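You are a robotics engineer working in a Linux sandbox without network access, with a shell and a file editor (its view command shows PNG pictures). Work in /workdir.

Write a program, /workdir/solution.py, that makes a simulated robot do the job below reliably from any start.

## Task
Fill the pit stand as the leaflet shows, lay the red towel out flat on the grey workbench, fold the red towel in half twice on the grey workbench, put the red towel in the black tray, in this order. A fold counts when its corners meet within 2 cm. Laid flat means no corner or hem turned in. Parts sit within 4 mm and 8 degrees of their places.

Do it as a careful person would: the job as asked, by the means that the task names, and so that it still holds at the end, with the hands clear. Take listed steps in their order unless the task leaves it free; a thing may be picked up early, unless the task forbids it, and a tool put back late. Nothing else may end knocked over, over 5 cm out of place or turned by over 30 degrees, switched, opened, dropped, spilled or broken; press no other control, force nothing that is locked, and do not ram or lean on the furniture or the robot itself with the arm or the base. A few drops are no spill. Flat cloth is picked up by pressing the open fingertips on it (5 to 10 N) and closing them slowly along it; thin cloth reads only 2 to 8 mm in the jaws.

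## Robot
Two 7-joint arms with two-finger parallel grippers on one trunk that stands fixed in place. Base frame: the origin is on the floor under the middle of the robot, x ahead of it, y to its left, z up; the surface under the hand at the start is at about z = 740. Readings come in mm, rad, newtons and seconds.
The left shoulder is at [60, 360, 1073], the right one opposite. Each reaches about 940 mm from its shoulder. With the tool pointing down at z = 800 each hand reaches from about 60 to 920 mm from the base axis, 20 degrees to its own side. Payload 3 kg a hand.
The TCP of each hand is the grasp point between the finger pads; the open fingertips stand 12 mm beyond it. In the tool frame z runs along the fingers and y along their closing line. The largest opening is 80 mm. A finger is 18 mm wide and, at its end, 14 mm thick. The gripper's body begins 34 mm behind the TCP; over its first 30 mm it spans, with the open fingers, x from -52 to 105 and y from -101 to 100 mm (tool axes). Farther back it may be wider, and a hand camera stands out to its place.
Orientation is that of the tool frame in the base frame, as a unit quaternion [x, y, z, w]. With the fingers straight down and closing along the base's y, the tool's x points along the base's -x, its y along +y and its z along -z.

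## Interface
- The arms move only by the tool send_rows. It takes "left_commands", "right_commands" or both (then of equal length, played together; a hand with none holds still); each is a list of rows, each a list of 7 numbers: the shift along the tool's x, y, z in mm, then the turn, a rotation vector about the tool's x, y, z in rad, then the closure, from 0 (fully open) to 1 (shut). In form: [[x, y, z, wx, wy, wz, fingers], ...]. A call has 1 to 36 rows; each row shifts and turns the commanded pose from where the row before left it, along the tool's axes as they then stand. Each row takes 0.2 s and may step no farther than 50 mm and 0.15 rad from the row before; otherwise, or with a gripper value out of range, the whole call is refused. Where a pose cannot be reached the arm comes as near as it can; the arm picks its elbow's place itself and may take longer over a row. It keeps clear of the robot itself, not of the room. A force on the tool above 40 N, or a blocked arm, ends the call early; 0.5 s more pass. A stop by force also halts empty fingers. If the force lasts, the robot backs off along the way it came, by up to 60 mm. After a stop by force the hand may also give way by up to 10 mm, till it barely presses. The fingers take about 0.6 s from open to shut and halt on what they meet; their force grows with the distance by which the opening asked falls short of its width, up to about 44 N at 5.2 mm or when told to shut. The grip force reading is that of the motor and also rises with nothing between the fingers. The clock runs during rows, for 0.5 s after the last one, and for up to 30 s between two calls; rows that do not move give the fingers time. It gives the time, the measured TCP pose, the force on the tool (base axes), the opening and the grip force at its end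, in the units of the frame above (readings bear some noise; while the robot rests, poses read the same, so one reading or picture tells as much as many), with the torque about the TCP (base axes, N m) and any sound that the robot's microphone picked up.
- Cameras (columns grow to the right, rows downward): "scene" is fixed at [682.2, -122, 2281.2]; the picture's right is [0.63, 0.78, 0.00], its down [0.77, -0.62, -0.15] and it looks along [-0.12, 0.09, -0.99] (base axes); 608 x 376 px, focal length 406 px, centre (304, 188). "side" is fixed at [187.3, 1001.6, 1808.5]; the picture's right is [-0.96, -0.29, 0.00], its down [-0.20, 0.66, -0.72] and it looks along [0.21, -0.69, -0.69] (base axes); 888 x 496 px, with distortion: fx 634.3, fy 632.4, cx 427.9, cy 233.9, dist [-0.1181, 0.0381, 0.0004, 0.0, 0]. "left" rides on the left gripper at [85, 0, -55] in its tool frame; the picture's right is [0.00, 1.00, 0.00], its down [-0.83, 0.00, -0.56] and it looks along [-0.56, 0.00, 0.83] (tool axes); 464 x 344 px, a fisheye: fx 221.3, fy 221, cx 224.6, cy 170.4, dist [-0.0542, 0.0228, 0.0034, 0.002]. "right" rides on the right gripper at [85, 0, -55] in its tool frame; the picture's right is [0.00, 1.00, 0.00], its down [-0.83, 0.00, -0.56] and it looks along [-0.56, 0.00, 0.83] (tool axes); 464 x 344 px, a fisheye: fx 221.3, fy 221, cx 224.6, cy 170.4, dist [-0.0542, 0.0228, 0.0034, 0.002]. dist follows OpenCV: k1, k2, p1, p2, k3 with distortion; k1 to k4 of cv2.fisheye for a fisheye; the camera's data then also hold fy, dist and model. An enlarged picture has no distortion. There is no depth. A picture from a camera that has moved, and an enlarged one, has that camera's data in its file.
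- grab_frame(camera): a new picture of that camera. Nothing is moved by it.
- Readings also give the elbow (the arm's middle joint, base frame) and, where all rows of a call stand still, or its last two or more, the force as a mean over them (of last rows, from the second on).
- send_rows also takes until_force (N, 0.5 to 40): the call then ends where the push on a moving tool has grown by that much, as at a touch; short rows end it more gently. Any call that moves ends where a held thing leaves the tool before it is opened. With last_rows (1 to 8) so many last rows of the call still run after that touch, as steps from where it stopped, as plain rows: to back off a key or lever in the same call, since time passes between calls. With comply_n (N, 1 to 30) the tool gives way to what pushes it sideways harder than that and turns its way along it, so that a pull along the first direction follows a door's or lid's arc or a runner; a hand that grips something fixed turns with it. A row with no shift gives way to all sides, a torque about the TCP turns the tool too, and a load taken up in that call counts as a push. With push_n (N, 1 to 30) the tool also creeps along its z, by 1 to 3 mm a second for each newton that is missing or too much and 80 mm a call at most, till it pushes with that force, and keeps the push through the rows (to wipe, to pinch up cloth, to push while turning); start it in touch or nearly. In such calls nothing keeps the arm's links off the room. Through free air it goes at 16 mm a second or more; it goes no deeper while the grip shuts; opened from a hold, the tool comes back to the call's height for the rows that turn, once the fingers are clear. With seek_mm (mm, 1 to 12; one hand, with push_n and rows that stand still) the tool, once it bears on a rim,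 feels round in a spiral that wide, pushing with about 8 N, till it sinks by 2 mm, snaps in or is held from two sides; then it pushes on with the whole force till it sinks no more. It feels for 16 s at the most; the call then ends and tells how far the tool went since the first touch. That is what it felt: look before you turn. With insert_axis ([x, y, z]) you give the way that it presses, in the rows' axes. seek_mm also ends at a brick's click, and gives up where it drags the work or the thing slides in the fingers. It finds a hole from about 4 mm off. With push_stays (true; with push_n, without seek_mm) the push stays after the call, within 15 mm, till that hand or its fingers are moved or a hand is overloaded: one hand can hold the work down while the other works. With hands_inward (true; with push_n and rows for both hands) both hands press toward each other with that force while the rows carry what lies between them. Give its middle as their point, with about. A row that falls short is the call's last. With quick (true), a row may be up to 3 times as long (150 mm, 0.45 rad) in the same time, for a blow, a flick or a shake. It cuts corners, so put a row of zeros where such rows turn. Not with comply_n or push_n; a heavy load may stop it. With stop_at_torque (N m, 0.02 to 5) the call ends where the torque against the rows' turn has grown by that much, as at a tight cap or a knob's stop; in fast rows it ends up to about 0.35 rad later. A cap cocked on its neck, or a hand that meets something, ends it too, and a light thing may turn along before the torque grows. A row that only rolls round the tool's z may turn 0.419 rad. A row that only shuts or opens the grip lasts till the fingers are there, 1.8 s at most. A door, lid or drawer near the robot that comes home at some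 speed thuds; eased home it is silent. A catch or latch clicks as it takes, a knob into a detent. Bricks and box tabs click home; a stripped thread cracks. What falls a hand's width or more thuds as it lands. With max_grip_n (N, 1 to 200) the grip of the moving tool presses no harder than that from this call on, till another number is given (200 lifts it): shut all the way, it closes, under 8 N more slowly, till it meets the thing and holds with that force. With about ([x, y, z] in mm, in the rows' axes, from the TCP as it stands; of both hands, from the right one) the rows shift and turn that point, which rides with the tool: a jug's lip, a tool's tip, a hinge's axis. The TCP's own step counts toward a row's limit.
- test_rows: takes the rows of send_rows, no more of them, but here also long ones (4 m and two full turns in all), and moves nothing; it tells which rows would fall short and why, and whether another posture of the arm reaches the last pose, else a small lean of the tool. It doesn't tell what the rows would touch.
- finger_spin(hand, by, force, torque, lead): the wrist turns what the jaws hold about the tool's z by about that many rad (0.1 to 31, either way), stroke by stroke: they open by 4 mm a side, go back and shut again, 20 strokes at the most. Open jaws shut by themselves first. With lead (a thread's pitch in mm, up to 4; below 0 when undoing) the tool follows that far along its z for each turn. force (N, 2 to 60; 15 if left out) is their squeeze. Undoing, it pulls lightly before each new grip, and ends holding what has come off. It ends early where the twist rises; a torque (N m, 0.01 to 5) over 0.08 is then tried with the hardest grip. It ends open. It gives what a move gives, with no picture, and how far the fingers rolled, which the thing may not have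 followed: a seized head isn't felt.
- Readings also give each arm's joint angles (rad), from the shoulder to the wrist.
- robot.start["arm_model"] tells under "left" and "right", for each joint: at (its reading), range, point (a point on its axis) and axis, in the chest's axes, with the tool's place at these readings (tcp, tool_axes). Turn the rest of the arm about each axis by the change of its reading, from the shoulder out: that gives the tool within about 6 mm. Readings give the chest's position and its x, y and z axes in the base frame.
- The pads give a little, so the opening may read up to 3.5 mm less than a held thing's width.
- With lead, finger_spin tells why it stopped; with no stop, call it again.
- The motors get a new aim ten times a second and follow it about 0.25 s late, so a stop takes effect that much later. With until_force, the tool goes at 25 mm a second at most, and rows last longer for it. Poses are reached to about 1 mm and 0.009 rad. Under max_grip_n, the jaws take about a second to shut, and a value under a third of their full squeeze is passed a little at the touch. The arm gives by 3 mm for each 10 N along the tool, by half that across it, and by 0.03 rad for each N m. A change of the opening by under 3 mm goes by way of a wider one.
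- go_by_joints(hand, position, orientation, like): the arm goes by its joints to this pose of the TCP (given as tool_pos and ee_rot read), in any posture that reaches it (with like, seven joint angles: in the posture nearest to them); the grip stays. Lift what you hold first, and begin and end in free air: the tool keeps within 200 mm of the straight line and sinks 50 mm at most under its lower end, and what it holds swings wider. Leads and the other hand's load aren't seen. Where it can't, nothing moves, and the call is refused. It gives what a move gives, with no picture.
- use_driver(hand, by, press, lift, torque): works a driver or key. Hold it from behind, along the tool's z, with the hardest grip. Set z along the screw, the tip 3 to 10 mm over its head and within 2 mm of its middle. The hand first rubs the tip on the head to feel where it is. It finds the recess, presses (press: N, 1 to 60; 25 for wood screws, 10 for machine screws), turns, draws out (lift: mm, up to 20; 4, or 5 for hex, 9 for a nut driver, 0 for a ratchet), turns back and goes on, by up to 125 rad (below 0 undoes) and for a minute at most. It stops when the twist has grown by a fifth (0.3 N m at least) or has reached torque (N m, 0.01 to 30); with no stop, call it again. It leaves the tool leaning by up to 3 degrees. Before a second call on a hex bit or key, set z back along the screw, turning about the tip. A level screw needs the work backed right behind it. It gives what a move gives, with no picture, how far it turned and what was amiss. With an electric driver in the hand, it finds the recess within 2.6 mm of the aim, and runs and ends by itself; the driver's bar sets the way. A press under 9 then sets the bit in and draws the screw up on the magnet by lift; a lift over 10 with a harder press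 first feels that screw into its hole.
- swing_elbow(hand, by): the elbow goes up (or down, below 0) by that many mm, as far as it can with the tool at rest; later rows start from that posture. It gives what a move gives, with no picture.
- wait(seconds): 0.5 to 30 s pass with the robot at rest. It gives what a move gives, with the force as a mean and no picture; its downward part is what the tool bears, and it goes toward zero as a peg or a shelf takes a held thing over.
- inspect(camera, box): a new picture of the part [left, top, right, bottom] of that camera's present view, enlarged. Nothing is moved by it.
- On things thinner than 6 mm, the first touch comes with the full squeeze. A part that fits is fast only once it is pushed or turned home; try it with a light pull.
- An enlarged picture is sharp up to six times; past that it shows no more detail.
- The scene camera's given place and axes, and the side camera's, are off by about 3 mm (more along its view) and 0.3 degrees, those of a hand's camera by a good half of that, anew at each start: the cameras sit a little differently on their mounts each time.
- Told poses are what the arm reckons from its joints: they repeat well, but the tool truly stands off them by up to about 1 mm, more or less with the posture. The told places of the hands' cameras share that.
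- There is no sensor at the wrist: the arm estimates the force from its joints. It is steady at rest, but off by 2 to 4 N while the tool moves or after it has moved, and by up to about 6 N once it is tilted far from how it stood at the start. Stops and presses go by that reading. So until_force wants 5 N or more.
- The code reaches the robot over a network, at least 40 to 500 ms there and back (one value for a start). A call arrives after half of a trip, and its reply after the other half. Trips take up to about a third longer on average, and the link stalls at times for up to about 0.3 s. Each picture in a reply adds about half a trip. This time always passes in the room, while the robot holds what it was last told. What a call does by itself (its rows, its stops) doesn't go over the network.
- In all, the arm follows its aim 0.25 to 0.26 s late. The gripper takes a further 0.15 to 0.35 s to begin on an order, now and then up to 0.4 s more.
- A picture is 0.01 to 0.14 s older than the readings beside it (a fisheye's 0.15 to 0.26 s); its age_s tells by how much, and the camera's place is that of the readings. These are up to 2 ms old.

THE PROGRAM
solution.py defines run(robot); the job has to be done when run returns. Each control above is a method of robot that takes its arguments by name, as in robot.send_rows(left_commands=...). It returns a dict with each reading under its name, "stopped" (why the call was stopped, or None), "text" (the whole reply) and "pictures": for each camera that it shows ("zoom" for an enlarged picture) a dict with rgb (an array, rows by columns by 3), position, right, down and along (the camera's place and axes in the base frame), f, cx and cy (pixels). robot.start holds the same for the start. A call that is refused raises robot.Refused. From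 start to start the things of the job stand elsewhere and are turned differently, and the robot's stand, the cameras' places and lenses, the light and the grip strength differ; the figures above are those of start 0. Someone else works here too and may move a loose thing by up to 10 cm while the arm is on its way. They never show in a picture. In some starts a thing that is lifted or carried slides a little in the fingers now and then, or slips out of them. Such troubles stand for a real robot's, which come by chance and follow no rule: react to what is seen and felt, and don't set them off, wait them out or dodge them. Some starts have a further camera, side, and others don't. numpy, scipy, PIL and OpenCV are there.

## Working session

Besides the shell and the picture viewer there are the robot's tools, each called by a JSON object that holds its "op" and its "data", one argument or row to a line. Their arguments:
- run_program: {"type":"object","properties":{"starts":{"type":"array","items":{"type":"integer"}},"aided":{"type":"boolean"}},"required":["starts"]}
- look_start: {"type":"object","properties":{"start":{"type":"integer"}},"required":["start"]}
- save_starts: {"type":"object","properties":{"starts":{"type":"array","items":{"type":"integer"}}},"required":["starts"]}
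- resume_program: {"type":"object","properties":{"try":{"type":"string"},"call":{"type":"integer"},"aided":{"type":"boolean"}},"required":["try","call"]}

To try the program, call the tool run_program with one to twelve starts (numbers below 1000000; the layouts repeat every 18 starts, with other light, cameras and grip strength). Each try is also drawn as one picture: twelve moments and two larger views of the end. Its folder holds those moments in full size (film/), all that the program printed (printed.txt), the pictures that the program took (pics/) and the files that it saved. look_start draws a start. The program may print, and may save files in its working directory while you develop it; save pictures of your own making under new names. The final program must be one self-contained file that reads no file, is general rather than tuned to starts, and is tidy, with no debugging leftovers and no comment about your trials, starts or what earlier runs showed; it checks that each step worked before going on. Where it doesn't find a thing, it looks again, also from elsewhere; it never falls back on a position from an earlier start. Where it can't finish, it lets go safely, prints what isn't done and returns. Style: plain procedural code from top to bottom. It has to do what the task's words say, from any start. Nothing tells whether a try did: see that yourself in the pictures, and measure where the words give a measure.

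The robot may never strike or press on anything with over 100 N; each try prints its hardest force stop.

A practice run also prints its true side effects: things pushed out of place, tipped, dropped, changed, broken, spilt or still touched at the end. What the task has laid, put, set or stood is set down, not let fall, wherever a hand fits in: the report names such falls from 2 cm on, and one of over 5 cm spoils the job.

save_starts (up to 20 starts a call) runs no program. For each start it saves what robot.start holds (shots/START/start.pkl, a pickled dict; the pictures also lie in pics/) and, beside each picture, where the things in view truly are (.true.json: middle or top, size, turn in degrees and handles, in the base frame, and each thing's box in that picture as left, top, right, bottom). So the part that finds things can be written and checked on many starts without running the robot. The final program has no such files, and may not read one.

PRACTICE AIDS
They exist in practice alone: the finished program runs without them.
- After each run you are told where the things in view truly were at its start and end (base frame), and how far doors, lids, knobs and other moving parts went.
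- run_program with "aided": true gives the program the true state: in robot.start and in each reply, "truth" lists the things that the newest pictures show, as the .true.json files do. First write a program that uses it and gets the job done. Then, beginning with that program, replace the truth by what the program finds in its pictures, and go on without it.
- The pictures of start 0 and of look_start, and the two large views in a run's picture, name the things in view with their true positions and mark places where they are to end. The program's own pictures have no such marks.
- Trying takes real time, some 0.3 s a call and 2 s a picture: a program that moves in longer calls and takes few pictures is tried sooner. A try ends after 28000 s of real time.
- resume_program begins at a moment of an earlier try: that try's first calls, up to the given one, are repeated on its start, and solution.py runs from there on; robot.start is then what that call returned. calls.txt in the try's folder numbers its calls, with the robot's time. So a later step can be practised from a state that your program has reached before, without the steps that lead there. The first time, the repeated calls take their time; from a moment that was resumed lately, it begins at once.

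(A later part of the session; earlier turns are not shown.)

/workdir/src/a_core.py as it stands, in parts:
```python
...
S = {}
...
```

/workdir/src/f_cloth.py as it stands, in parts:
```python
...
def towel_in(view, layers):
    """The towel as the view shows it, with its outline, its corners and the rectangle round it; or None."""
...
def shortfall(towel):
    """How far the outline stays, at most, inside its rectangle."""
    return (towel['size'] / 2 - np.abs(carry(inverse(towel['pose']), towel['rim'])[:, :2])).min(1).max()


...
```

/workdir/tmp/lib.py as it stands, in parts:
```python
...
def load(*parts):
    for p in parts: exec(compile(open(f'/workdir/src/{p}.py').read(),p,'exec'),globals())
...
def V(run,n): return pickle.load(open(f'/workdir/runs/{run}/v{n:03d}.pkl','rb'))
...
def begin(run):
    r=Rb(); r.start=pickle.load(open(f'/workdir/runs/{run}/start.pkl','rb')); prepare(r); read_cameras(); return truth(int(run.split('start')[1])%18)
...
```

View /workdir/tmp/a.png

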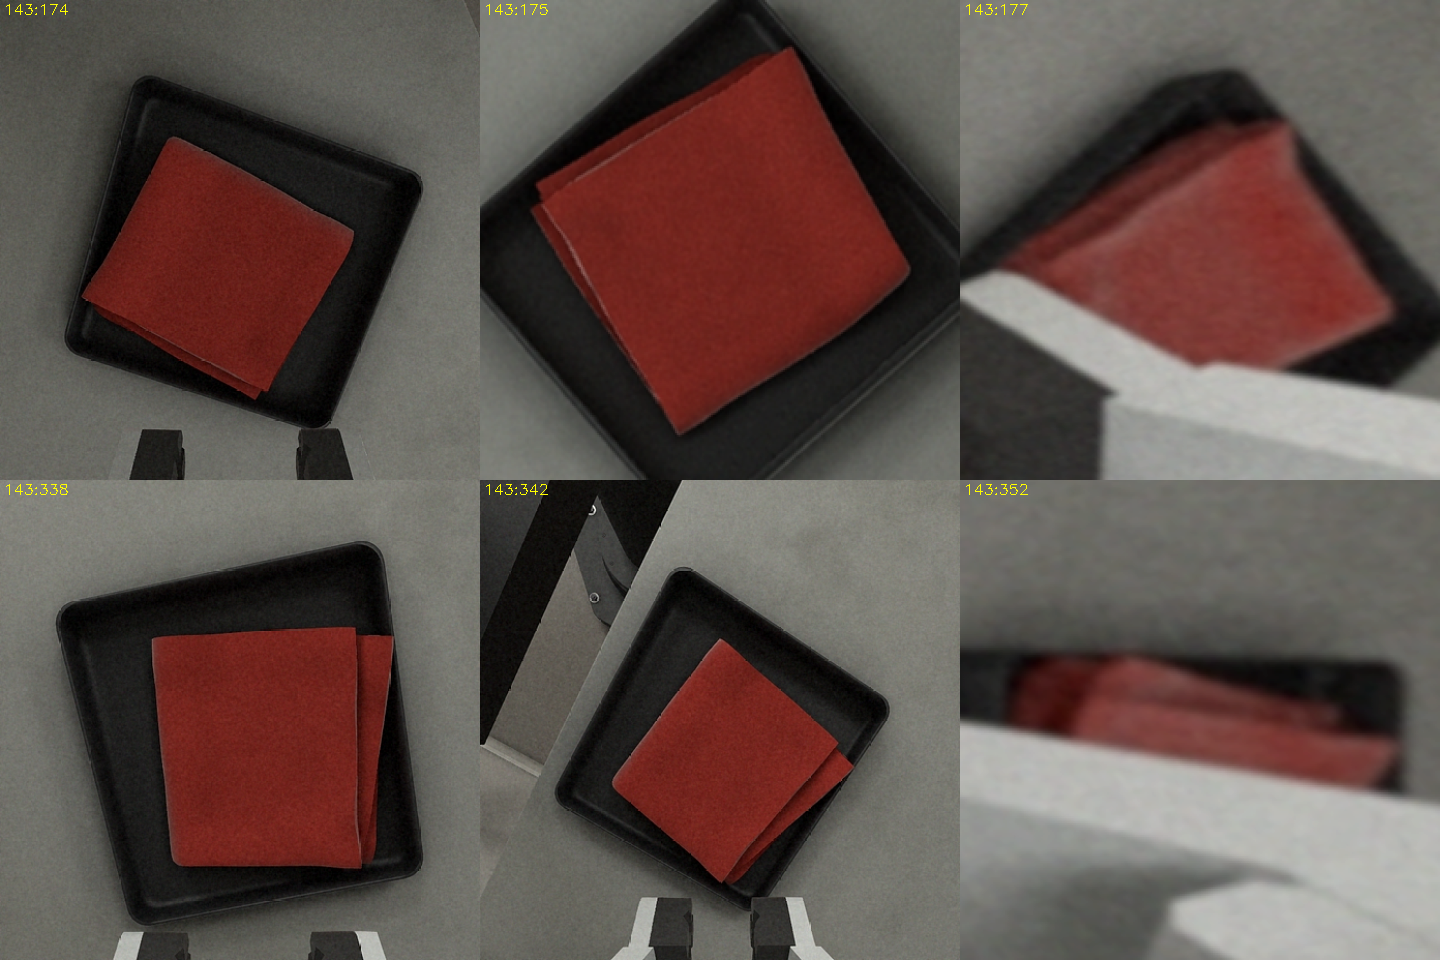

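```bash
cd /workdir && export OMP_NUM_THREADS=1 && cat > tmp/z1.py <<'E'
exec(open('/workdir/tmp/lib.py').read()); load('f_cloth','g_towel')
r='039_start143'; begin(r); S.update(pickle.load(open(f'runs/{r}/S781.pkl','rb')))
for n in (174,175,176,342,343):
    v=V(r,n); t=towel_in(v,4); print(n,v['camera'],(v['rgb'].max(2)==0).sum(), t and (t['size'],shortfall(t)))
    v['rgb']=np.maximum(v['rgb'],1); t=towel_in(v,4); print('   ', t and (t['size'],shortfall(t)))
E
python3 tmp/z1.py; cat src/d_scene.py; tmp/lg 039_start147 209 385 | cut -c1-220
```

```text
174 right 340 None
    (array([154.44, 166.39]), np.float64(8.979631273010483))
175 scene 24437 None
    (array([159.44, 169.89]), np.float64(12.178391298876136))
176 side 35776 None
    (array([160.14, 172.78]), np.float64(17.196273363443993))
342 right 200 None
    (array([158.5 , 169.29]), np.float64(10.24545344106923))
343 scene 24441 None
    (array([158.51, 166.73]), np.float64(9.233897259440596))
# ---------------------------------------------------------------- what is where

# The parts in the order of the leaflet's steps, each with its hole as the leaflet shows it from above.
LEAFLET = [('red', 'tube', -77.7, 26.6), ('yellow', 'tube', -35.8, 26.6), ('green', 'tube', 6.1, 26.6),
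           ('black', 'battery', 46, 26.6), ('black', 'battery', 83.9, 26.6),
           ('purple', 'driver', -85.8, -27.1), ('orange', 'driver', -42.9, -27.1), ('teal', 'driver', 0, -27.1),
           ('pink', 'driver', 42.9, -27.1), ('silver', 'driver', 85.8, -27.1)]
HOLE_DEPTH = 17.0
BENCH_SIZE = np.array([820.0, 1230.0])
TRAY_SIZE = np.array([220.0, 210.0])
WHOLE_BENCH = (220, -720), (1120, 740)
LARGE_THINGS = {'stand': 'blue', 'board': 'wood', 'tray': 'black', 'leaflet': 'blue'}
# The boxes that the arms keep clear of. Those of the bench are the walls beside and behind it.
BULK = {'tube': [(np.eye(4), (25, 25, 53), 12.5), (np.eye(4), (15, 15, 67), 7.5), (np.eye(4), (5, 5, 78), 2.5)],
        'battery': [(np.eye(4), (18, 33, 58))], 'driver': [(np.eye(4), (19, 19, 92), 9.5)],
        'stand': [(np.eye(4), (210, 104, STAND_HEIGHT))], 'board': [(shift(0, 0, -40), (240, 180, 1))],
        'tray': [(np.eye(4), (220, 210, 1)), (shift(108, 0, 0), (4, 210, 30)), (shift(-108, 0, 0), (4, 210, 30)),
                 (shift(0, 103, 0), (220, 4, 30)), (shift(0, -103, 0), (220, 4, 30))],
        'leaflet': [(turn([1, 0, 0], LEAFLET_SLOPE - 90) @ shift(0, 45, 0), (445, 110, 320)),
                    (shift(0, 110, 0), (440, 200, 20))],
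        'bench': [(shift(0, -720, -700), (3000, 220, 3000)), (shift(515, 0, -700), (220, 3000, 3000))]}
ON_BACK, ON_SIDE, ON_HEAD = turn([1, 0, 0], 90), turn([0, 1, 0], 90), turn([1, 0, 0], 180)
RESTS = {'tube': [(np.eye(4), [0]), (raised(ON_BACK, 12.5), range(0, 360, 10))],
         'battery': [(np.eye(4), range(0, 180, 10)), (raised(ON_BACK, 16.5), range(0, 360, 10)),
                     (raised(ON_SIDE, 9), range(0, 360, 10))],
         'driver': [(raised(ON_BACK, 8.25), range(0, 360, 6)), (raised(ON_HEAD, 91.5), range(0, 60, 20))],
         'stand': [(np.eye(4), range(0, 360, 4))], 'board': [(np.eye(4), range(0, 180, 4))],
         'tray': [(np.eye(4), range(0, 180, 4))], 'leaflet': [(np.eye(4), range(-150, -28, 4))],
         'bench': [(np.eye(4), np.arange(-6, 6, 0.25))]}
SURE_SCORE = {'tube': 0.57, 'battery': 0.62, 'driver': 0.64}
ON_THE_LEVEL = np.array([10, 10, 0, 0, 0, .3])


def list_parts():
    S['poses'], S['held'], S['seen by'], S['first charts'] = {}, {}, {}, {}
    S['parts'] = [{'name': f'{colour} {kind} for hole {number}', 'colour': colour, 'kind': kind, 'seated': False,
                   'let go': False, 'not at': [], 'hole': shift(x, y, STAND_HEIGHT)}
                  for number, (colour, kind, x, y) in enumerate(LEAFLET, 1)]


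def seat_of(part, stand=None):
    """The pose of the part when it sits in its hole."""
    return raised((S['poses']['stand'] if stand is None else stand) @ part['hole'], -HOLE_DEPTH)


def stand_shape():
    return SHAPES['stand'] + [('mark', carry(p['hole'], RIMS[p['kind']])) for p in S['parts'] if not p['seated']]


def centre_of(part):
    return carry(S['poses'][part['name']], middle_of(SHAPES[part['kind']]))


def solid_of(kind, pose):
    return carry(pose, np.vstack([corners for _, corners in SHAPES[kind]]))


def apart(kind, a, b):
    """How far any point of the thing moves from one pose to the other."""
    return length(solid_of(kind, a) - solid_of(kind, b)).max()


def note(name, kind, pose):
    """Keeps where a thing is, also as an obstacle."""
    S['poses'][name] = pose
    S['obstacles'][name] = [block(pose @ foot, *form) for foot, *form in BULK[kind]]
    for part in S['parts']:
        if kind == 'stand' and part['seated']:
            note(part['name'], part['kind'], seat_of(part))


def note_heap(name, view, pixels, height):
    """Keeps a heap of cloth as an obstacle, made of the largest circles that fit into its patch of a chart."""
    mask = np.zeros(view['rgb'].shape[:2], np.uint8)
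    mask[tuple(pixels.T[::-1])] = 1
    depth = ndimage.distance_transform_edt(ndimage.binary_fill_holes(ndimage.binary_closing(mask, iterations=8)))
    S['obstacles'][name] = []
    while depth.max() > 8 and len(S['obstacles'][name]) < 12:
        _, radius, _, pixel = cv2.minMaxLoc(depth)
        size = 2 * radius, 2 * radius, min(height, radius + 12)
        S['obstacles'][name].append(block(shift(on_level(view, pixel, BENCH_Z)), size, radius))
        cv2.circle(depth, pixel, int(radius * 0.9), 0, -1)


def forget(name):
    S['poses'].pop(name, None)
    S['obstacles'].pop(name, None)


def level_distance(name, places):
    """How far the places are from the ground that a thing stands on."""
    heights = {pose[2, 3] for pose, _, _ in S['obstacles'][name]}
    return np.min([distance_to(name, places * (1, 1, 0) + z * UP) for z in heights], 0)


def bench_margin(places):
    """How far inside the bench's edge the places are."""
    return (BENCH_SIZE / 2 - np.abs(carry(inverse(S['poses']['bench']), places)[..., :2])).min(-1)


def free_room(places, ignore=()):
    """How far the places on the bench are from its edge and from all that is on it."""
    return np.min([bench_margin(places)] + [level_distance(n, places) for n in S['obstacles'] if n not in ignore], 0)


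def floor_at(place):
    """The height of what a loose part rests on at this place."""
    for name, height in (('stand', STAND_HEIGHT), ('board', BOARD_HEIGHT), ('tray', 4.0)):
        if name in S['obstacles'] and level_distance(name, place) < 5:
            return BENCH_Z + height
    return BENCH_Z


def middle_place(view):
    return on_level(view, np.array(view['rgb'].shape[1::-1]) / 2, BENCH_Z + 20)


def blank(view, points, layer='maps'):
    """Rules out what lies within the points' outline in a view."""
    if carry(inverse(view['pose']), points)[:, 2].min() > 20:
        hull = cv2.convexHull(np.round(project(view, points)).astype(np.int32))
        cv2.fillConvexPoly(view[layer], hull, (0, 0, 0, 0))


def likely_places(view, blur, height, count, background=1.0):
    """The places where a patch, some four times the blur across, stands out most by the colour sought."""
    own = view['maps'][..., 0].copy()
    relief = cv2.GaussianBlur(own, (0, 0), blur) - background * cv2.GaussianBlur(own, (0, 0), 2.5 * blur)
    peaks = np.argwhere((relief == ndimage.maximum_filter(relief, 6 * blur)) & (relief > 0.04))
    peaks = peaks[np.argsort(-relief[tuple(peaks.T)])[:count]]
    return list(on_level(view, peaks[:, ::-1], BENCH_Z + height))


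def find_bench(view):
    maps = features(view, 'pale', middle_place(view), 3.0)
    score, pose = search(maps, SHAPES['bench'], RESTS['bench'], middle_place(view), 160)
    return pose if score > 0.15 else None


def find_large(view, kind):
    """The pose of the stand, the board, the tray or the leaflet in the view, or None."""
    shape = stand_shape() if kind == 'stand' else SHAPES[kind]
    maps = features(view, LARGE_THINGS[kind], middle_place(view), 3.0)
    if kind == 'leaflet' and 'stand' in S['poses']:
        blank(maps, solid_of('stand', S['poses']['stand']))
    found = [search(maps, shape, RESTS[kind], place, 200 if kind == 'leaflet' else 90)
             for place in likely_places(maps, 12, middle_of(shape)[2], 2, 0.5)]
    score, pose = max(found, key=lambda entry: entry[0], default=(0, None))
    return refine(view, shape, pose, ON_THE_LEVEL, 4.0)[0] if score > 0.48 else None


def standing_out(view):
    """How surely each pixel of a view's maps differs from its wider surroundings."""
    image = cv2.resize(view['rgb'], view['maps'].shape[1::-1], interpolation=cv2.INTER_AREA)
    ground = cv2.medianBlur(image, 51).astype(np.float32)
    contrast = np.abs(cv2.GaussianBlur(image, (0, 0), 0.8) - ground).max(2) / (ground.mean(2) + 10)
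    return cv2.morphologyEx(np.clip(contrast / 0.06 - 1.6, 0, 1), cv2.MORPH_CLOSE, np.ones((5, 5)))


def changed_since(earlier, view):
    """Which pixels of a chart's maps are near something that an earlier chart showed otherwise."""
    places = on_level(view, all_pixels(view['maps']), BENCH_Z)
    then = cv2.GaussianBlur(sample(earlier['rgb'], project(earlier, places)), (0, 0), 2.0)
    now = cv2.GaussianBlur(cv2.resize(view['rgb'], then.shape[1::-1], interpolation=cv2.INTER_AREA), (0, 0), 2.0)
    return ndimage.maximum_filter(cv2.absdiff(then, now).max(2) > 0.08 * now.mean(2) + 4, 15)


def find_part(view, part, near=None, reach=25.0, lenience=0.0):
    """The pose of a loose part near a place, or anywhere on a chart; None if it is not seen."""
    shape, maps = SHAPES[part['kind']], features(view, part['colour'], middle_place(view), 1.1)
    if part['colour'] == 'silver':
        # Silver is as grey as the bench, so it is told by its contrast and by what has changed.
        maps['maps'][..., 0] = maps['maps'][..., 1] * standing_out(maps)
        if view['camera'] in S['first charts']:
            maps['maps'] *= changed_since(S['first charts'][view['camera']], maps)[..., None]
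            lenience = 0.2
    before_leaflet = -6 if part['kind'] == 'driver' else 45
    blank(maps, solid_of('leaflet', S['poses']['leaflet'] @ shift(on_leaflet((0, before_leaflet))[0])))
    for other in S['parts']:
        if other is not part and part['colour'] in (other['colour'], 'silver') and other['name'] in S['poses']:
            blank(maps, solid_of(other['kind'], S['poses'][other['name']]))
    places = [(near, reach)]
    if near is None:
        maps['maps'] *= (bench_margin(on_level(maps, all_pixels(maps['maps']), BENCH_Z + 30)) > -20)[..., None]
        for pose in part['not at']:
            blank(maps, solid_of(part['kind'], pose))
        places = [(place, reach) for place in likely_places(maps, 7, 25, 8)]
        if part['colour'] == 'silver' and 'board' in S['poses']:
            places.append((place_of(S['poses']['board']), 130))
    found = [search(maps, shape, RESTS[part['kind']], *place, floor_at) for place in places]
    found = [(score, pose) for score, pose in found if bench_margin(carry(pose, middle_of(shape))) > -5]
    score, pose = max(found, key=lambda entry: entry[0], default=(0, None))
    S['score'] = score
    if score < SURE_SCORE[part['kind']] - lenience:
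        return None
    return refine(view, shape, pose, ON_THE_LEVEL)[0]


def charts(zoom=3.0, area=WHOLE_BENCH):
    """Charts of the bench, one after the other: from the fixed cameras, then from the hands held over it."""
    for camera in S['fixed']:
        yield chart(camera, *area, zoom)
    for hand, aside in (('left', -180), ('left', 40), ('right', 150)):
        try:
            park(OTHER[hand])
            rise(hand)
            lookout = pointing_down(shoulder(hand) + (440, aside, 70), 0, -30)
            go_to_one_of(hand, [{'poses': [lookout @ turn(UP, spin)], 'cost': abs(spin) / 30} for spin in (-60, -30, 30, 60)])
        except Trouble:
            continue
        yield chart(hand, *area, 2.0)


def survey():
    """Finds all that is not known: the large things and the loose parts."""
    for hand in HANDS:
        calibrate(hand)
        park(hand, off_the_bench=True)
        calibrate(hand)
    for view in charts():
        for kind in ['bench', *LARGE_THINGS]:
            if kind not in S['poses']:
                pose = find_bench(view) if kind == 'bench' else find_large(view, kind)
                if pose is not None:
                    note(kind, kind, pose)
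                    S['seen by'][kind] = view['camera']
        heaps = patches(coloured(balanced(view), 'orange') > 0.3)
        if 'shirt' not in S['obstacles'] and heaps and len(heaps[0]) > 6000:
            note_heap('shirt', view, heaps[0], 70)
            S['seen by']['shirt'] = view['camera']
        heaps = patches(coloured(balanced(view), 'red') > 0.3)
        if 'towel' not in S['obstacles'] and heaps and len(heaps[0]) > 6000:
            note_heap('towel', view, heaps[0], 60)
            S['seen by']['towel'] = view['camera']
        if 'bench' not in S['poses'] or 'leaflet' not in S['poses']:
            continue
        for part in S['parts']:
            pose = None if part['name'] in S['poses'] else find_part(view, part)
            if pose is not None:
                note(part['name'], part['kind'], pose)
                S['seen by'][part['name']] = view['camera']
                if part['colour'] == 'silver' and view['camera'] in S['fixed']:
                    without_it = dict(view, rgb=view['rgb'].copy())
                    blank(without_it, solid_of(part['kind'], pose), 'rgb')
                    S['first charts'].setdefault(view['camera'], without_it)
        if all(name in S['poses'] for name in [*LARGE_THINGS, *(p['name'] for p in S['parts'])]):
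            return


def require(*names):
    """Looks for the things unless their places are known."""
    if not all(name in S['poses'] for name in names):
        survey()
    for name in names:
        if name not in S['poses']:
            raise Trouble(f'the {name} is not seen')
    return True


def calibrate(hand):
    """Finds how far the hand's camera sits off its told place, by where it sees the open fingers' pads."""
    if S['drift'][hand].any() or width_of(hand) < FULL_OPENING - 1:
        return
    tool = pose_of(hand)
    view = look(hand, carry(tool, box_corners((0, 0, 4), (24, 118, 30))))
    starts = [shift(deeper * unit(place_of(tool - view['pose']))) @ tool for deeper in range(-12, 13, 3)]
    fits = [refine(view, SHAPES['pads'], start, np.array([8, 8, 8, 0, 0, 0]), 1.5)
            for start in best_matches(view, SHAPES['pads'], 'black', starts, 0.6)]
    pose, share = max(fits, key=lambda fit: fit[1])
    log('calibrate', hand, share, place_of(pose - tool) @ view['pose'][:3, :3])
    if share > 0.6:
        S['drift'][hand] = place_of(tool - pose) @ view['pose'][:3, :3]


def correct_drift(camera, drift):
    """Shifts a fixed camera, and all that it has found, by what it was seen to be off."""
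    if camera in HANDS or length(drift) > 25:
        return
    S['drift'][camera] = S['drift'][camera] + drift @ S['cameras'][camera]['pose'][:3, :3]
    if camera in S['first charts']:
        S['first charts'][camera]['pose'] = shift(drift) @ S['first charts'][camera]['pose']
    for name in S['obstacles']:
        if S['seen by'].get(name) == camera:
            S['obstacles'][name] = [(shift(drift) @ pose, *form) for pose, *form in S['obstacles'][name]]
            if name in S['poses']:
                S['poses'][name] = shift(drift) @ S['poses'][name]


30 217.6 #109 find black battery 5 left 0.97 (([682.4, 375.9, 769. ]), ([0., 0., 1.]))
31 226.3 #114 TROUBLE the black battery 5 is not seen in the left hand
31 228.0 #115 >> send_rows stopped in row 1 (left hand): the held thing left the tool
31 228.0 #115 TROUBLE stopped in row 1 (left hand): the held thing left the tool
32 236.7 #131 find black battery 5 scene 0.86 (([676.9, 318.5, 756.5]), ([-0.1, 1. , 0. ]))
32 236.7 #131 push left [ 0.1 -1. 0. ]
33 257.1 #135 find black battery 5 left 0.95 (([679.5, 316.1, 756.5]), ([ 0.1, -1. , 0. ]))
33 269.8 #139 push left [ 0.1 -1. 0. ]
34 274.5 #142 find black battery 5 left 0.92 (([683.6, 256.2, 756.5]), ([ 0.1, -1. , 0. ]))
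34 274.5 #142 push left [ 0.1 -1. 0. ]
35 280.1 #145 find black battery 5 left 0.92 (([683.7, 256.3, 756.5]), ([ 0.1, -1. , 0. ]))
35 293.0 #149 push left [-0.1 1. 0. ]
36 298.2 #152 find black battery 5 left 0.90 (([687.5, 195.8, 756.5]), ([ 0.1, -1. , 0. ]))
36 311.2 #156 push left [-0.1 1. 0. ]
37 316.2 #159 find black battery 5 left 0.94 (([695.5, 254.2, 756.5]), ([0.2, 1. , 0. ]))
37 316.2 #159 push left [0.2 1. 0. ]
38 321.6 #162 find black battery 5 left 0.97 (([695.3, 254.1, 756.5]), ([0.2, 1. , 0. ]))
38 334.3 #166 push left [0.2 1. 0. ]
39 338.8 #169 find black battery 5 left 0.93 (([705.7, 313.3, 756.5]), ([0.2, 1. , 0. ]))
39 351.6 #173 push left [0.2 1. 0. ]
40 355.9 #176 find black battery 5 left 0.95 (([715.2, 373.4, 756.5]), ([-0.2, -1. , 0. ]))
40 355.9 #176 push left [0.2 1. 0. ]
41 362.0 #179 find black battery 5 left 0.87 (([714.7, 372.8, 756.5]), ([-0.2, -1. , 0. ]))
41 375.2 #183 push left [-0.2 -1. 0. ]
42 380.3 #186 find black battery 5 left 0.93 (([736.5, 428.3, 756.5]), ([0.4, 0.9, 0. ]))
42 380.3 #186 TROUBLE no hand can get at the black battery 5
42 384.9 #187 TROUBLE no hand can get at the black battery 5
42 384.9 #187 TROUBLE no hand can get at the black battery 5
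42 384.9 #187 TROUBLE no hand can get at the black battery 5
42 384.9 #187 TROUBLE no hand can get at the black battery 5
42 384.9 #187 TROUBLE no hand can get at the black battery 5
```

```bash
cd /workdir && cat src/e_stand.py | head -330
```

```text
# ---------------------------------------------------------------- holding parts

# How far from its foot a part is gripped: from its top end, from its side, and a driver that stands on its head.
END_GRIP = {'tube': 47.0, 'battery': 45.0, 'driver': 80.0}
SIDE_GRIP = {'tube': 14.0, 'battery': 13.0, 'driver': 47.0}
SHAFT_GRIP = 12.0
# Where else a lying part may be gripped, if something lies close beside it.
SPARE_GRIPS = {'tube': (4, 34, 48), 'battery': (4, 36, 54), 'driver': (65, 80, 88, 22, 12, 4)}
# The turn about its axis after which a part looks the same.
SAME_AFTER = {'tube': 15, 'battery': 180, 'driver': 60}
# How freely a part shifts along and turns about the axes of the tool that holds it.
IN_THE_FINGERS = {'tube': np.array([6, 6, 6, .01, .2, .002]), 'battery': np.array([6, 6, 6, .01, .2, .05]),
                  'driver': np.array([6, 6, 6, .03, .2, .01])}
LIFT = 125.0
LOW_LIFT = LIFT / 3
PLAY = 13.0


def thickness(part, held):
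    """How wide the part is between the fingers, given its pose in the tool frame."""
    shape, height = SHAPES[part['kind']], inverse(held)[2, 3]
    pieces = [corners for _, corners in shape if corners[:, 2].min() < height + 12] or [shape[0][1]]
    return float(np.ptp(carry(held, np.vstack(pieces))[:, 1]))


def fingers_of(hand):
    finger = np.array([(x * wide, y, z) for x in (-1, 1) for z, wide, thick in ((12, 9.5, 14), (-34, 11, 26))
                       for y in (width_of(hand) / 2, width_of(hand) / 2 + thick)])
    return [carry(pose_of(hand), finger * (1, side, 1)) for side in (-1, 1)]


def hold(hand, part, pose):
    """Keeps that the hand holds the part, which is now in this pose."""
    held = inverse(pose_of(hand)) @ pose
    S['held'][hand], part['let go'], part['not at'] = (part, held), False, []
    set_load(hand, carry(held, [(0, 0, 10), 2 * middle_of(SHAPES[part['kind']]) - 10 * UP]))
    forget(part['name'])


def check_hold(hand):
    part, held = S['held'][hand]
    if not thickness(part, held) - 9 < width_of(hand) < thickness(part, held) + 5:
        raise Trouble(f'the {part["name"]} is not in the {hand} hand')


def grip(hand, part, pose):
    """Shuts the fingers on the part, which is in this pose."""
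    hold(hand, part, pose)
    if move({hand: [0.0]}, may_stop=True):
        move({hand: [0.0]})
    check_hold(hand)


def let_go(hand, by=PLAY):
    move({hand: [width_of(hand) + by]}, may_stop=True)
    S['held'].pop(hand, None)
    set_load(hand)


def find_in_hand(hand, view):
    """The pose of the held part, which may have slid or swung in the fingers, as the hand's camera sees it."""
    part, held = S['held'][hand]
    shape, tool = SHAPES[part['kind']], pose_of(hand)
    slips = [tool @ turn([0, 1, 0], swing) @ held @ shift(0, 0, slid) for swing in range(-32, 33, 8) for slid in (-16, -8, 0, 8)]
    starts = [(tool @ held, 0.8), (tool @ held, 2.5)] + [(p, 1.2) for p in best_matches(view, shape, part['colour'], slips, 0.7)]
    fits = [refine(view, shape, start, IN_THE_FINGERS[part['kind']], spread, tool, fingers_of(hand)) for start, spread in starts]
    pose, share = max(fits, key=lambda fit: fit[1] - 0.005 * apart(part['kind'], fit[0], tool @ held))
    S['score'] = [round(f[1], 2) for f in fits]
    if share < 0.45:
        raise Trouble(f'the {part["name"]} is not seen in the {hand} hand')
    hold(hand, part, pose)
    return pose


def look_at_held(hand):
    check_hold(hand)
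    part, held = S['held'][hand]
    solid = solid_of(part['kind'], pose_of(hand) @ held)
    return find_in_hand(hand, look(hand, np.vstack([solid + 15 * axis for axis in np.vstack([np.eye(3), -np.eye(3)])])))


def carry_low(hand, goals):
    """Brings the held part to the first of the postures to which there is a clear, straight or nearly straight way.

    The postures begin with the lowest, so that a part that slips falls no farther than need be.
    """
    arm, pose = S['arms'][hand], pose_of(hand)
    for (steps_up, goal), aside in itertools.product(enumerate(goals), (0, 60, -60)):
        direct = np.linspace(joints_of(hand), goal, 5)
        poses = tool_poses(hand, direct)
        begin = place_of(raised(pose, np.clip(poses[-1, 2, 3] - pose[2, 3], 0, steps_up * LOW_LIFT)))
        across = unit(np.cross(UP, place_of(poses[-1]) - begin))
        poses[:, :3, 3] = np.linspace(begin, place_of(poses[-1]), 5) + np.outer((0, .8, 1, .8, 0), aside * across)
        postures, good = solve_joints(hand, direct, poses, 6)
        if (good.all() and (postures > arm['low'] - 0.04).all() and (postures < arm['high'] + 0.04).all()
                and joint_way_gap(hand, *postures) > 8):
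            go_through(hand, postures)
            return
    rise(hand)
    travel(hand, goals[-1])


def lower_to_touch(hand, pose, force=6.0):
    """Goes slowly to the pose; tells whether the hand met something on the way."""
    return bool(move({hand: [pose]}, pace=4.0, may_stop=True, until_force=force))


# ---------------------------------------------------------------- picking up and putting down

def end_grips(part):
    """The ways to hold a part from its top end, each with the least cost of seating it so."""
    kind = part['kind']
    spins = {'tube': range(0, 360, 15), 'battery': range(0, 360, 90), 'driver': range(0, 360, 60)}[kind]
    grips = [{'grip': pointing_down([0, 0, END_GRIP[kind]], spin, lean), 'spin': spin, 'lean': lean, 'cost': 0}
             for spin in spins for lean in (0, -12, 12, -24, -34)]
    costs = {}
    for hand in HANDS:
        for seating in ways_to_seat(hand, part, grips, 7.0):
            costs.setdefault((hand, seating['spin'] % SAME_AFTER[kind], seating['lean']), seating['cost'])
    return {hand: [dict(g, cost=costs[key] + abs(g['lean']) / 8) for g in grips
                   for key in [(hand, g['spin'] % SAME_AFTER[kind], g['lean'])] if key in costs] for hand in HANDS}


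def side_grips(part, pose, from_foot):
    """The ways to take a lying part from above, with the camera on the side of its top or of its foot."""
    place = carry(pose, [0, 0, from_foot])
    floor = solid_of(part['kind'], pose)[:, 2].min()
    return [{'grip': inverse(pose) @ pointing_down(at_height(place, max(place[2], floor + 14 + min(abs(lean), 25) / 10)),
                                                   heading(pose[:3, 2]) + end, lean), 'spin': end, 'lean': lean, 'cost': abs(lean) / 5}
            for end in (0, 180) for lean in (22, 12, 0, -12, -25, -40)]


def go_together(a, b):
    """Tells whether two hands can hold one part with these grips."""
    return ball_gap(carry(a, HAND_BALLS[:, :3]), HAND_BALLS[:, 3],
                    carry(b, HAND_BALLS[:, :3]), HAND_BALLS[:, 3]) > HAND_TO_HAND_GAP + 4


def ways_with(hand, part, grips, pose, play=PLAY, ignore=()):
    """The ways to come down on the part in this pose with one of the grips, the best first."""
    ways = []
    widths = [round(thickness(part, inverse(g['grip'])) / 2) * 2 for g in grips]
    for width in set(widths):
        options = [dict(g, poses=[raised(pose @ g['grip'], LIFT), pose @ g['grip']])
                   for g, w in zip(grips, widths) if w == width]
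        ways += ways_to_do(hand, options, width + play, (part['name'], *ignore), S['parked'][OTHER[hand]])
    return sorted(ways, key=lambda w: w['cost'])


def hindrance(hand, tool, point, ignore):
    """A cost for how nearly something stands between the point and the hand's camera."""
    sight = np.linspace(point, place_of(tool @ S['mount'][hand]), 20)[1:]
    return np.clip(20 - min(distance_to(name, sight).min() for name in S['obstacles'] if name not in ignore), 0, 30) / 6


def ways_to_pick(hand, part, pose, grips):
    """Prefers grips that keep off the shirt and let the camera see the part."""
    grips = [dict(g, cost=g['cost'] + hindrance(hand, raised(pose @ g['grip'], LIFT), centre_of(part), [part['name']]))
             for g in grips]
    return (ways_with(hand, part, grips, pose)
            or [dict(w, cost=w['cost'] + 8, snug=True) for w in ways_with(hand, part, grips, pose, 6.0, ['shirt', 'towel'])])


def ways_to_seat(hand, part, grips, play):
    """Prefers grips that let the camera see the hole."""
    rim = raised(seat_of(part), HOLE_DEPTH)
    grips = [dict(g, cost=g['cost'] + hindrance(hand, rim @ g['grip'], place_of(rim), ['stand', part['name']]) ** 2 / 5)
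             for g in grips]
    return ways_with(hand, part, grips, seat_of(part), play)


def alike(kind, pose):
    """The poses in which a resting part looks as it does in this one."""
    middle = shift(carry(pose, middle_of(SHAPES[kind])))
    step = 180 if kind == 'battery' else 3 if abs(pose[2, 2]) > 0.9 else 360
    return [middle @ turn(UP, spin) @ inverse(middle) @ pose for spin in range(0, 360, step)]


def neighbours(part, within):
    loose = [p for p in S['parts'] if p is not part and p['name'] in S['poses'] and not p['seated']]
    return [p for p in loose if length(centre_of(p) - centre_of(part)) < within]


def look_at_part(hand, part):
    """Finds the part and its neighbours anew from close by; tells how far it is from where it was thought to be."""
    before, centre = S['poses'][part['name']], centre_of(part)
    view = look(hand, box_corners(centre, (150, 150, 70)))
    for other in neighbours(part, 70):
        pose = find_part(view, other, centre_of(other), 12)
        if pose is not None:
            note(other['name'], other['kind'], pose)
    pose = find_part(view, part, centre, lenience=0.1)
    if pose is None:
        pose = find_part(chart(hand, (centre[:2] - 220).astype(int), (centre[:2] + 220).astype(int), 1.6), part)
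    if pose is None:
        forget(part['name'])
        part['not at'].append(before)
        raise Trouble(f'the {part["name"]} is no longer where it was')
    pose = min(alike(part['kind'], pose), key=lambda p: angle_between(p, before))
    note(part['name'], part['kind'], pose)
    return apart(part['kind'], pose, before)


def hover_over(hand, part, way_in):
    """Brings the hand over the part; tells whether that still lies as was planned for."""
    park(OTHER[hand])
    rise(hand)
    travel(hand, way_in['joints'][0])
    return look_at_part(hand, part) < 9


def pick(hand, part, way_in):
    """Takes the part up; False, with nothing touched, if it lies otherwise than was planned for."""
    if not hover_over(hand, part, way_in):
        return False
    pose = S['poses'][part['name']]
    tool, width = pose @ way_in['grip'], thickness(part, inverse(way_in['grip']))
    S['opening'][hand] = width + (7.0 if way_in.get('snug') else PLAY)
    move({hand: [raised(tool, LIFT - 20), raised_to(tool, solid_of(part['kind'], pose)[:, 2].max() + 24)]}, pace=20.0)
    lower_to_touch(hand, tool, 8.0)
    if pose_of(hand)[2, 3] > tool[2, 3] + 8:
        raise Trouble(f'the hand met something on its way down to the {part["name"]}')
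    grip(hand, part, pose)
    move({hand: [raised(tool, LOW_LIFT)]}, pace=12.0)
    look_at_held(hand)
    return True


def shared_place():
    """The place on the bench that is most free and well within the reach of both hands."""
    places = np.array([(x, y, BENCH_Z) for x in range(380, 621, 15) for y in range(-150, 181, 15)])
    far = np.max([length((places - shoulder(hand))[:, :2]) for hand in HANDS], 0)
    return places[np.argmax(np.minimum(free_room(places), 110) - 0.25 * np.abs(far - 580))]


def spare_place(away_from):
    """A free place, within the left hand's reach, where a part is in nobody's way."""
    places = np.array([(x, y, BENCH_Z) for x in range(330, 720, 15) for y in range(-150, 620, 15)])
    apart = np.minimum(length((places - away_from)[:, :2]), length(places - shared_place()))
    reach = length((places - shoulder('left'))[:, :2])
    return places[np.argmax(3 * np.minimum(free_room(places), 70) + np.minimum(apart, 220) - 0.2 * np.abs(reach - 500))]


def put_down(hand, place):
    """Sets the held part down: upright if it is held so, else with its foot toward the right arm."""
    park(OTHER[hand])
    rise(hand)
    part, held = S['held'][hand]
    axis = held[:3, 2]
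    endwise = abs(axis[2]) > 0.7
    square = -45 if endwise and part['kind'] == 'driver' else wrap(np.degrees(np.arctan2(-axis[0], -axis[2])), 90)
    options = []
    for camera, lean in itertools.product(range(0, 360, 20), (square, -40, -20, 0)):
        tool = pointing_down(place, camera, lean)
        solid = solid_of(part['kind'], tool @ held)
        tool = shift(place - at_height((solid.min(0) + solid.max(0)) / 2, solid[:, 2].min())) @ tool
        askew = wrap(heading((tool @ held)[:3, 2]) - heading(place - shoulder('right')))
        options.append({'poses': [raised(tool, LIFT), tool], 'cost': abs(lean - square) + (not endwise) * abs(askew) / 60})
    tool = go_to_one_of(hand, options, width_of(hand) + PLAY)['poses'][-1]
    check_hold(hand)
    move({hand: [raised(tool, 25)]}, pace=25.0)
    lower_to_touch(hand, raised(tool, -4))
    pose = pose_of(hand) @ held
    let_go(hand)
    move({hand: [raised(tool, LIFT)]}, pace=25.0)
    rests = [rest for rest, _ in RESTS[part['kind']] if rest[2, 2] > -0.9]
    rest = max(rests, key=lambda rest: abs(rest[2, :3] @ pose[2, :3]))
    along = 0 if rest[2, 2] > 0.9 else 2
    note(part['name'], part['kind'], shift(at_height(place_of(pose), BENCH_Z))
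         @ turn(UP, heading(pose[:3, along]) - heading(rest[:3, along])) @ rest)


def hand_over(giver, grips):
    """Passes the part, held by its side, to the other hand, which takes it by its top end with one of the grips."""
    taker = OTHER[giver]
    part, held = S['held'][giver]
    place, plans = at_height(shared_place(), BENCH_Z + 165), []
    outward = -np.sign(held[0, 2])
    grips = [g for g in grips if go_together(inverse(held), g['grip'])] or grips
    for bearing, lean in itertools.product((0, -20, 20), (45, 58)):
        tool = pointing_down(place, outward * SIDE[giver] * 90 + bearing, outward * lean)
        takes = [dict(g, poses=[tool @ held @ shift(0, 0, 55) @ g['grip']] + 2 * [tool @ held @ g['grip']])
                 for g in grips]
        gives = [{'poses': [tool, tool, tool @ shift(0, 0, -70)], 'cost': 0}]
        plans.append(best_pair({giver: gives, taker: takes}, 45.0))
    if not any(plans):
        raise Trouble(f'there is no way to pass the {part["name"]} from hand to hand')
    plan = min(filter(None, plans), key=lambda p: p['cost'])
    carry_low(giver, 3 * [plan[giver]['joints'][0]])
    travel(taker, plan[taker]['joints'][0])
    tool, pose = pose_of(giver), look_at_held(giver)
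    view = look(taker, carry(pose, box_corners(middle_of(SHAPES[part['kind']]), (70, 70, 120))))
    starts = [pose @ shift(0, 0, slid) for slid in (0, -4, 4, -8, 8)]
    fits = [refine(view, SHAPES[part['kind']], start, IN_THE_FINGERS[part['kind']], 1.2, tool, fingers_of(giver))
            for start in [pose] + best_matches(view, SHAPES[part['kind']], part['colour'], starts, 0.7)]
    log('taker', [round(f[1], 2) for f in fits], err(part, pose, tool), [err(part, f[0], tool) for f in fits])
    pose, _ = max(fits + [(pose, 0.5)], key=lambda fit: fit[1] - 0.005 * apart(part['kind'], fit[0], pose))
    take = pose @ plan[taker]['grip']
    if length(place_of(take - tool)) < 25 or angle_between(take, pose_of(taker)) > 14:
        raise Trouble(f'the {part["name"]} has slid too far in the fingers')
    S['opening'][taker] = thickness(part, inverse(plan[taker]['grip'])) + PLAY + 3
    move({taker: [pose @ shift(0, 0, 50) @ plan[taker]['grip'], S['opening'][taker]]})
    lower_to_touch(taker, take, 8.0)
    if length(place_of(pose_of(taker) - take)) > 4:
        raise Trouble('the hands met')
    grip(taker, part, pose)
    let_go(giver, PLAY + 5)
    move({giver: [tool @ shift(0, 0, -70)]}, pace=25.0)
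    check_hold(taker)


def grips_to_move(part, pose):
    """The ways to take a part that is only to be set down elsewhere."""
    kind = part['kind']
    if abs(pose[2, 2]) < 0.9:
        return [dict(g, cost=g['cost'] + 5 * rank) for rank, from_foot in enumerate([SIDE_GRIP[kind], *SPARE_GRIPS[kind]])
                for g in side_grips(part, pose, from_foot)]
    upper_end = shift(0, 0, END_GRIP[kind]) if pose[2, 2] > 0 else raised(ON_HEAD, SHAFT_GRIP)
    return [{'grip': upper_end @ pointing_down([0, 0, 0], spin, lean), 'cost': abs(lean) / 8}
            for spin in range(0, 360, 30 if kind == 'tube' else 90) for lean in (0, -15, 15, -30, -42)]


def push_along(part):
    """Pushes a lying part along its axis with the shut fingers, toward where there is more room; False if no hand can."""
    pose, middle, options = S['poses'][part['name']], centre_of(part), []
    half = middle_of(SHAPES[part['kind']])[2]
    for onward in unit(pose[:3, 2] * [(1, 1, 0), (-1, -1, 0)]) if abs(pose[2, 2]) < 0.9 else ():
        room = free_room(middle + np.outer(np.linspace(half + 20, half + 70, 6), onward), [part['name'], 'board']).min()
        begin = middle - (half + 20) * onward
        begin[2] = max(floor_at(begin), floor_at(middle)) + 16
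```

```bash
cd /workdir && cat src/e_stand.py | tail -n +331
```

```text
        tools = [pointing_down(begin, heading(onward) + side, lean) for side in (-90, 90) for lean in (0, -20, 20, -40)]
        options += [{'poses': [raised(tool, LIFT), tool], 'onward': onward, 'cost': gap_cost(room) + 20 * tool[2, 2]}
                    for tool in tools if room > 5]
    plans = [(w['cost'], hand, w) for hand in HANDS if options
             for w in ways_to_do(hand, options, 0.0, [part['name'], 'shirt', 'towel'], S['parked'][OTHER[hand]])[:1]]
    if not plans:
        return False
    _, hand, way_in = min(plans, key=lambda plan: plan[0])
    log('push', hand, way_in['onward'])
    if hover_over(hand, part, way_in):
        begin = shift(centre_of(part) - middle) @ way_in['poses'][1]
        move({hand: [0.0, raised(begin, 40)]}, pace=20.0)
        if not lower_to_touch(hand, begin, 8.0):
            lower_to_touch(hand, shift(60 * way_in['onward']) @ begin, 8.0)
            note(part['name'], part['kind'], shift(0.9 * place_of(pose_of(hand) - begin)) @ pose)
        move({hand: [shift(LIFT * UP - 10 * way_in['onward']) @ pose_of(hand), 40.0]}, pace=20.0)
    return True


def make_room_for(part):
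    """Moves the part to where both hands get at it, or else moves the loose part that stands nearest to it."""
    others = neighbours(part, 130)
    others.sort(key=lambda p: length(centre_of(p) - centre_of(part)) - 5 * centre_of(p)[2])
    for moved in [part] + others[:2]:
        pose = S['poses'][moved['name']]
        plans = [(w['cost'], hand, w) for hand in HANDS for w in ways_to_pick(hand, moved, pose, grips_to_move(moved, pose))[:1]]
        if plans:
            _, hand, way_in = min(plans, key=lambda plan: plan[0])
            S['plan'] = [(round(c, 1), a, None, moved['name'], w.get('lean'), w.get('snug')) for c, a, w in plans]
            if pick(hand, moved, way_in):
                put_down(hand, shared_place() if moved is part else spare_place(centre_of(part)))
            return
    if not push_along(part):
        raise Trouble(f'no hand can get at the {part["name"]}')


def take_by_its_top(part):
    """Gets the part into a hand so that it can be seated; tells which hand, or None after a step toward that."""
    pose, grips = S['poses'][part['name']], end_grips(part)
    plans = []
    for hand, dislike in (('left', 0), ('right', 3)):
        if pose[2, 2] > 0.9:
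            plans += [(w['cost'] + dislike, hand, w, hand, pose) for w in ways_to_pick(hand, part, pose, grips[hand])[:1]]
            continue
        for lying in alike(part['kind'], pose):
            gives = [(give, [g['cost'] for g in grips[hand] if go_together(give['grip'], g['grip'])])
                     for give in side_grips(part, lying, SIDE_GRIP[part['kind']])]
            gives = [dict(give, cost=give['cost'] + min(takes) + dislike) for give, takes in gives if takes]
            plans += [(w['cost'], OTHER[hand], w, hand, lying) for w in ways_to_pick(OTHER[hand], part, lying, gives)[:1]]
    if not plans or pose[2, 2] < -0.9:
        make_room_for(part)
        return None
    _, picker, way_in, seater, pose = min(plans, key=lambda plan: plan[0])
    S['plan'] = [(round(c, 1), a, b, w.get('spin'), w.get('lean'), w.get('snug')) for c, a, w, b, _ in plans]
    note(part['name'], part['kind'], pose)
    if not pick(picker, part, way_in):
        return None
    if seater != picker:
        hand_over(picker, grips[seater])
    return seater


# ---------------------------------------------------------------- seating parts

def held_screens(hand):
    if hand not in S['held']:
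        return fingers_of(hand)
    part, held = S['held'][hand]
    return fingers_of(hand) + [carry(pose_of(hand) @ held, corners) for _, corners in SHAPES[part['kind']]]


def fit_stand(hand, view, pose, reach=0):
    """The pose of the stand near this one, and the share of its edges that the view shows there."""
    def fit(shape, start, slack, spread):
        seated = [solid_of(p['kind'], seat_of(p, start)) for p in S['parts'] if p['seated']]
        return refine(view, shape, start, slack, spread, screens=held_screens(hand) + seated)

    def best(fits):
        return max(fits, key=lambda entry: entry[1] - 0.005 * apart('stand', entry[0], pose))

    rough = pose
    if reach:
        maps = features(view, 'blue', place_of(pose), 1.4)
        _, slid = max((slide_to_match(maps, stand_shape(), pose @ turn(UP, spin), reach) for spin in (-3, -1.5, 0, 1.5, 3)),
                      key=lambda entry: entry[0])
        rough, _ = best(fit(stand_shape(), start, ON_THE_LEVEL, 2.5) for start in (pose, slid))
    mostly_holes = stand_shape() + 2 * stand_shape()[1:]
    return best(fit(mostly_holes, rough @ shift(x, y, 0), np.array([3, 3, .5, 0, 0, .02]), 1.0)
                for x, y in itertools.product((0, -2.2, 2.2), repeat=2))


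def look_at_stand(hand):
    """Finds the stand anew from the hand; tells how far it is from where it was thought to be."""
    before = S['poses']['stand']
    view = look(hand, box_corners(place_of(before), (240, 240, 20)))
    pose, share = fit_stand(hand, view, before, 20)
    if share < 0.72:
        found = find_large(chart(hand, (before[:2, 3] - 250).astype(int), (before[:2, 3] + 250).astype(int), 1.2), 'stand')
        if found is not None:
            found = min(found, found @ turn(UP, 180), key=lambda p: angle_between(p, before))
            view = look(hand, box_corners(place_of(found), (240, 240, 20)))
            pose, share = max((pose, share), fit_stand(hand, view, found, 20), key=lambda fit: fit[1])
    if share < 0.5:
        raise Trouble('the stand is not seen')
    note('stand', 'stand', raised_to(pose, BENCH_Z))
    return apart('stand', pose, before)


def line_up(hand, gap):
    """Brings the foot of the held part over its hole, by pictures that show both; gives the tool's seated pose."""
    part, stand = S['held'][hand][0], S['poses']['stand']
    for attempt in range(6):
        check_hold(hand)
        tool, rim = pose_of(hand), raised(seat_of(part), HOLE_DEPTH)
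        view = look(hand, np.vstack([solid_of(part['kind'], tool @ S['held'][hand][1]), carry(rim, ring(52, 0))]))
        pose = find_in_hand(hand, view)
        stand, share = fit_stand(hand, view, stand)
        if share < 0.35:
            raise Trouble('the stand is not seen under the part')
        seat = seat_of(part, stand)
        spin = heading(pose[:3, 0]) - heading(seat[:3, 0])
        seat = seat @ turn(UP, spin - (0 if part['kind'] == 'tube' else wrap(spin, SAME_AFTER[part['kind']])))
        over = raised(seat, HOLE_DEPTH + gap)
        off = place_of(over - pose)
        log('line_up', off.round(2).tolist(), 'ang %.1f' % angle_between(over, pose), 'share %.2f' % share, S['score'], 'stand', place_of(stand), 'held', place_of(S['held'][hand][1]), S['held'][hand][1][:3,2]*57.3, err(part, pose, tool))
        if length(off[:2]) < 0.8 + 0.2 * attempt and abs(off[2]) < 6 and angle_between(over, pose) < 1 + 0.3 * attempt:
            return shift(off * (1, 1, 0)) @ raised(tool, seat[2, 3] - pose[2, 3])
        tool = over @ inverse(pose) @ tool
        move({hand: [raised(tool, 8), tool]}, pace=10.0)
    raise Trouble(f'the {part["name"]} does not stay over its hole')


def note_seated(part):
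    part['seated'] = part['let go'] = True
    note(part['name'], part['kind'], seat_of(part))


def check_seated(hand, part):
    """Looks whether the part stands upright and home in its hole; if that is not seen, it has to be sought anew."""
    seat = seat_of(part)
    view = look(hand, np.vstack([solid_of(part['kind'], raised(seat, 10)), carry(seat, ring(60, HOLE_DEPTH))]))
    shown = [(paint, np.maximum(corners, (-99, -99, HOLE_DEPTH))) for paint, corners in SHAPES[part['kind']]]
    score, _ = slide_to_match(features(view, part['colour'], place_of(seat), 1.1), shown, seat, 7)
    log('sits %.2f' % score, part['name'])
    if score < (0.25 if part['colour'] == 'silver' else 0.4):
        part['seated'], part['not at'] = False, [seat]
        forget(part['name'])


def insert(hand):
    """Sets the held part down in its hole and lets go of it."""
    park(OTHER[hand])
    part = S['held'][hand][0]
    for _ in range(4):
        held = S['held'][hand][1]
        grips = [{'grip': turn(UP, spin) @ inverse(held), 'cost': 0} for spin in range(0, 360, SAME_AFTER[part['kind']])]
        ways = ways_to_seat(hand, part, grips, 3.0)
        if not ways:
            raise Trouble(f'the {part["name"]} cannot be seated as it is held')
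        carry_low(hand, ways[0]['joints'][2::-1])
        look_at_held(hand)
        if look_at_stand(hand) < 12 and angle_between(held, S['held'][hand][1]) < 6:
            break
    else:
        raise Trouble('the stand does not keep still')
    seated = seat_of(part) @ ways[0]['grip'] @ held @ inverse(S['held'][hand][1])
    move({hand: [raised_to(seated, pose_of(hand)[2, 3]), raised(seated, HOLE_DEPTH + 8)]}, pace=20.0)
    for attempt in range(4):
        seated = line_up(hand, 4.0)
        move({hand: [raised(seated, HOLE_DEPTH + 2), raised(seated, -4)]}, pace=3.0, may_stop=True, until_force=6.0)
        log('inserted', pose_of(hand)[2, 3] - seated[2, 3], force_on(hand), width_of(hand))
        if pose_of(hand)[2, 3] > seated[2, 3] + 4:
            move({hand: 4 * [0.0]}, may_stop=True, push_n=8.0, seek_mm=3.0 + attempt / 2,
                 insert_axis=(-pose_of(hand)[2, :3]).tolist())
        if pose_of(hand)[2, 3] < seated[2, 3] + 4:
            break
        move({hand: [raised_to(pose_of(hand), seated[2, 3] + HOLE_DEPTH + 6)]}, pace=8.0)
    else:
        raise Trouble(f'the {part["name"]} does not go into its hole')
    let_go(hand, 8.0)
    note_seated(part)
    move({hand: [raised(pose_of(hand), 30), raised(pose_of(hand), LIFT)]}, pace=20.0, may_stop=True)
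    check_seated(hand, part)


def free_hands():
    """Draws both hands back and sets down what they still hold."""
    for hand in HANDS:
        if hand in S['held'] and width_of(hand) < 6:
            let_go(hand, 30.0)
    if length(place_of(pose_of('left') - pose_of('right'))) < 120:
        empty = 'left' if 'right' in S['held'] else 'right'
        let_go(empty)
        move({empty: [pose_of(empty) @ shift(0, 0, -70)]}, may_stop=True)
    for hand in HANDS:
        rise(hand)
    for hand in list(S['held']):
        put_down(hand, shared_place())


def persist(step, recover, *arguments, steps=30):
    """Repeats a step till it tells that it is done; after a trouble it first recovers."""
    S['troubles'], last = 0, None
    for _ in range(steps):
        try:
            if last:
                recover()
            last = None
            if step(*arguments):
                return
        except Trouble as trouble:
            log('TROUBLE', trouble)
            S['troubles'], last = S['troubles'] + 1, trouble
            if S['troubles'] > 7:
                break
    raise last or Trouble('it did not work in many tries')


def seat_part(part):
    """One step toward getting the part into its hole; tells whether it is there."""
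    log('PART', part['name'])
    if part['name'] not in S['poses']:
        survey()
        if part['name'] not in S['poses'] and part['let go']:
            note_seated(part)
            return True
    if part['name'] not in S['poses']:
        part['not at'] = []
        raise Trouble(f'the {part["name"]} is not seen')
    hand = take_by_its_top(part)
    if hand:
        insert(hand)
    return part['seated']


def look_down_on_stand():
    """Finds the stand from close by, and by that how far off the camera is that first saw it."""
    require('bench', 'leaflet', 'stand')
    park('right')
    over = at_height(place_of(S['poses']['stand']), HOVER_Z - 20)
    go_to_one_of('left', [{'poses': [pointing_down(over, camera, lean)], 'cost': abs(lean + 15) / 10}
                          for camera in range(0, 360, 45) for lean in (0, -15, -30)])
    before = place_of(S['poses']['stand'])
    calibrate('left')
    look_at_stand('left')
    correct_drift(S['seen by'].pop('stand', 'left'), place_of(S['poses']['stand']) - before)
    return True


def fill_stand():
    """Seats the parts in the leaflet's order, looks them over, and then sees to those that do not sit."""
    persist(look_down_on_stand, free_hands)
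    for part in S['parts']:
        with contextlib.suppress(Trouble):
            free_hands()
            persist(seat_part, free_hands, part)
    free_hands()
    persist(look_down_on_stand, free_hands)
    for part in S['parts']:
        if part['seated']:
            check_seated('left', part)
    for part in S['parts']:
        if not part['seated']:
            persist(seat_part, free_hands, part)
```

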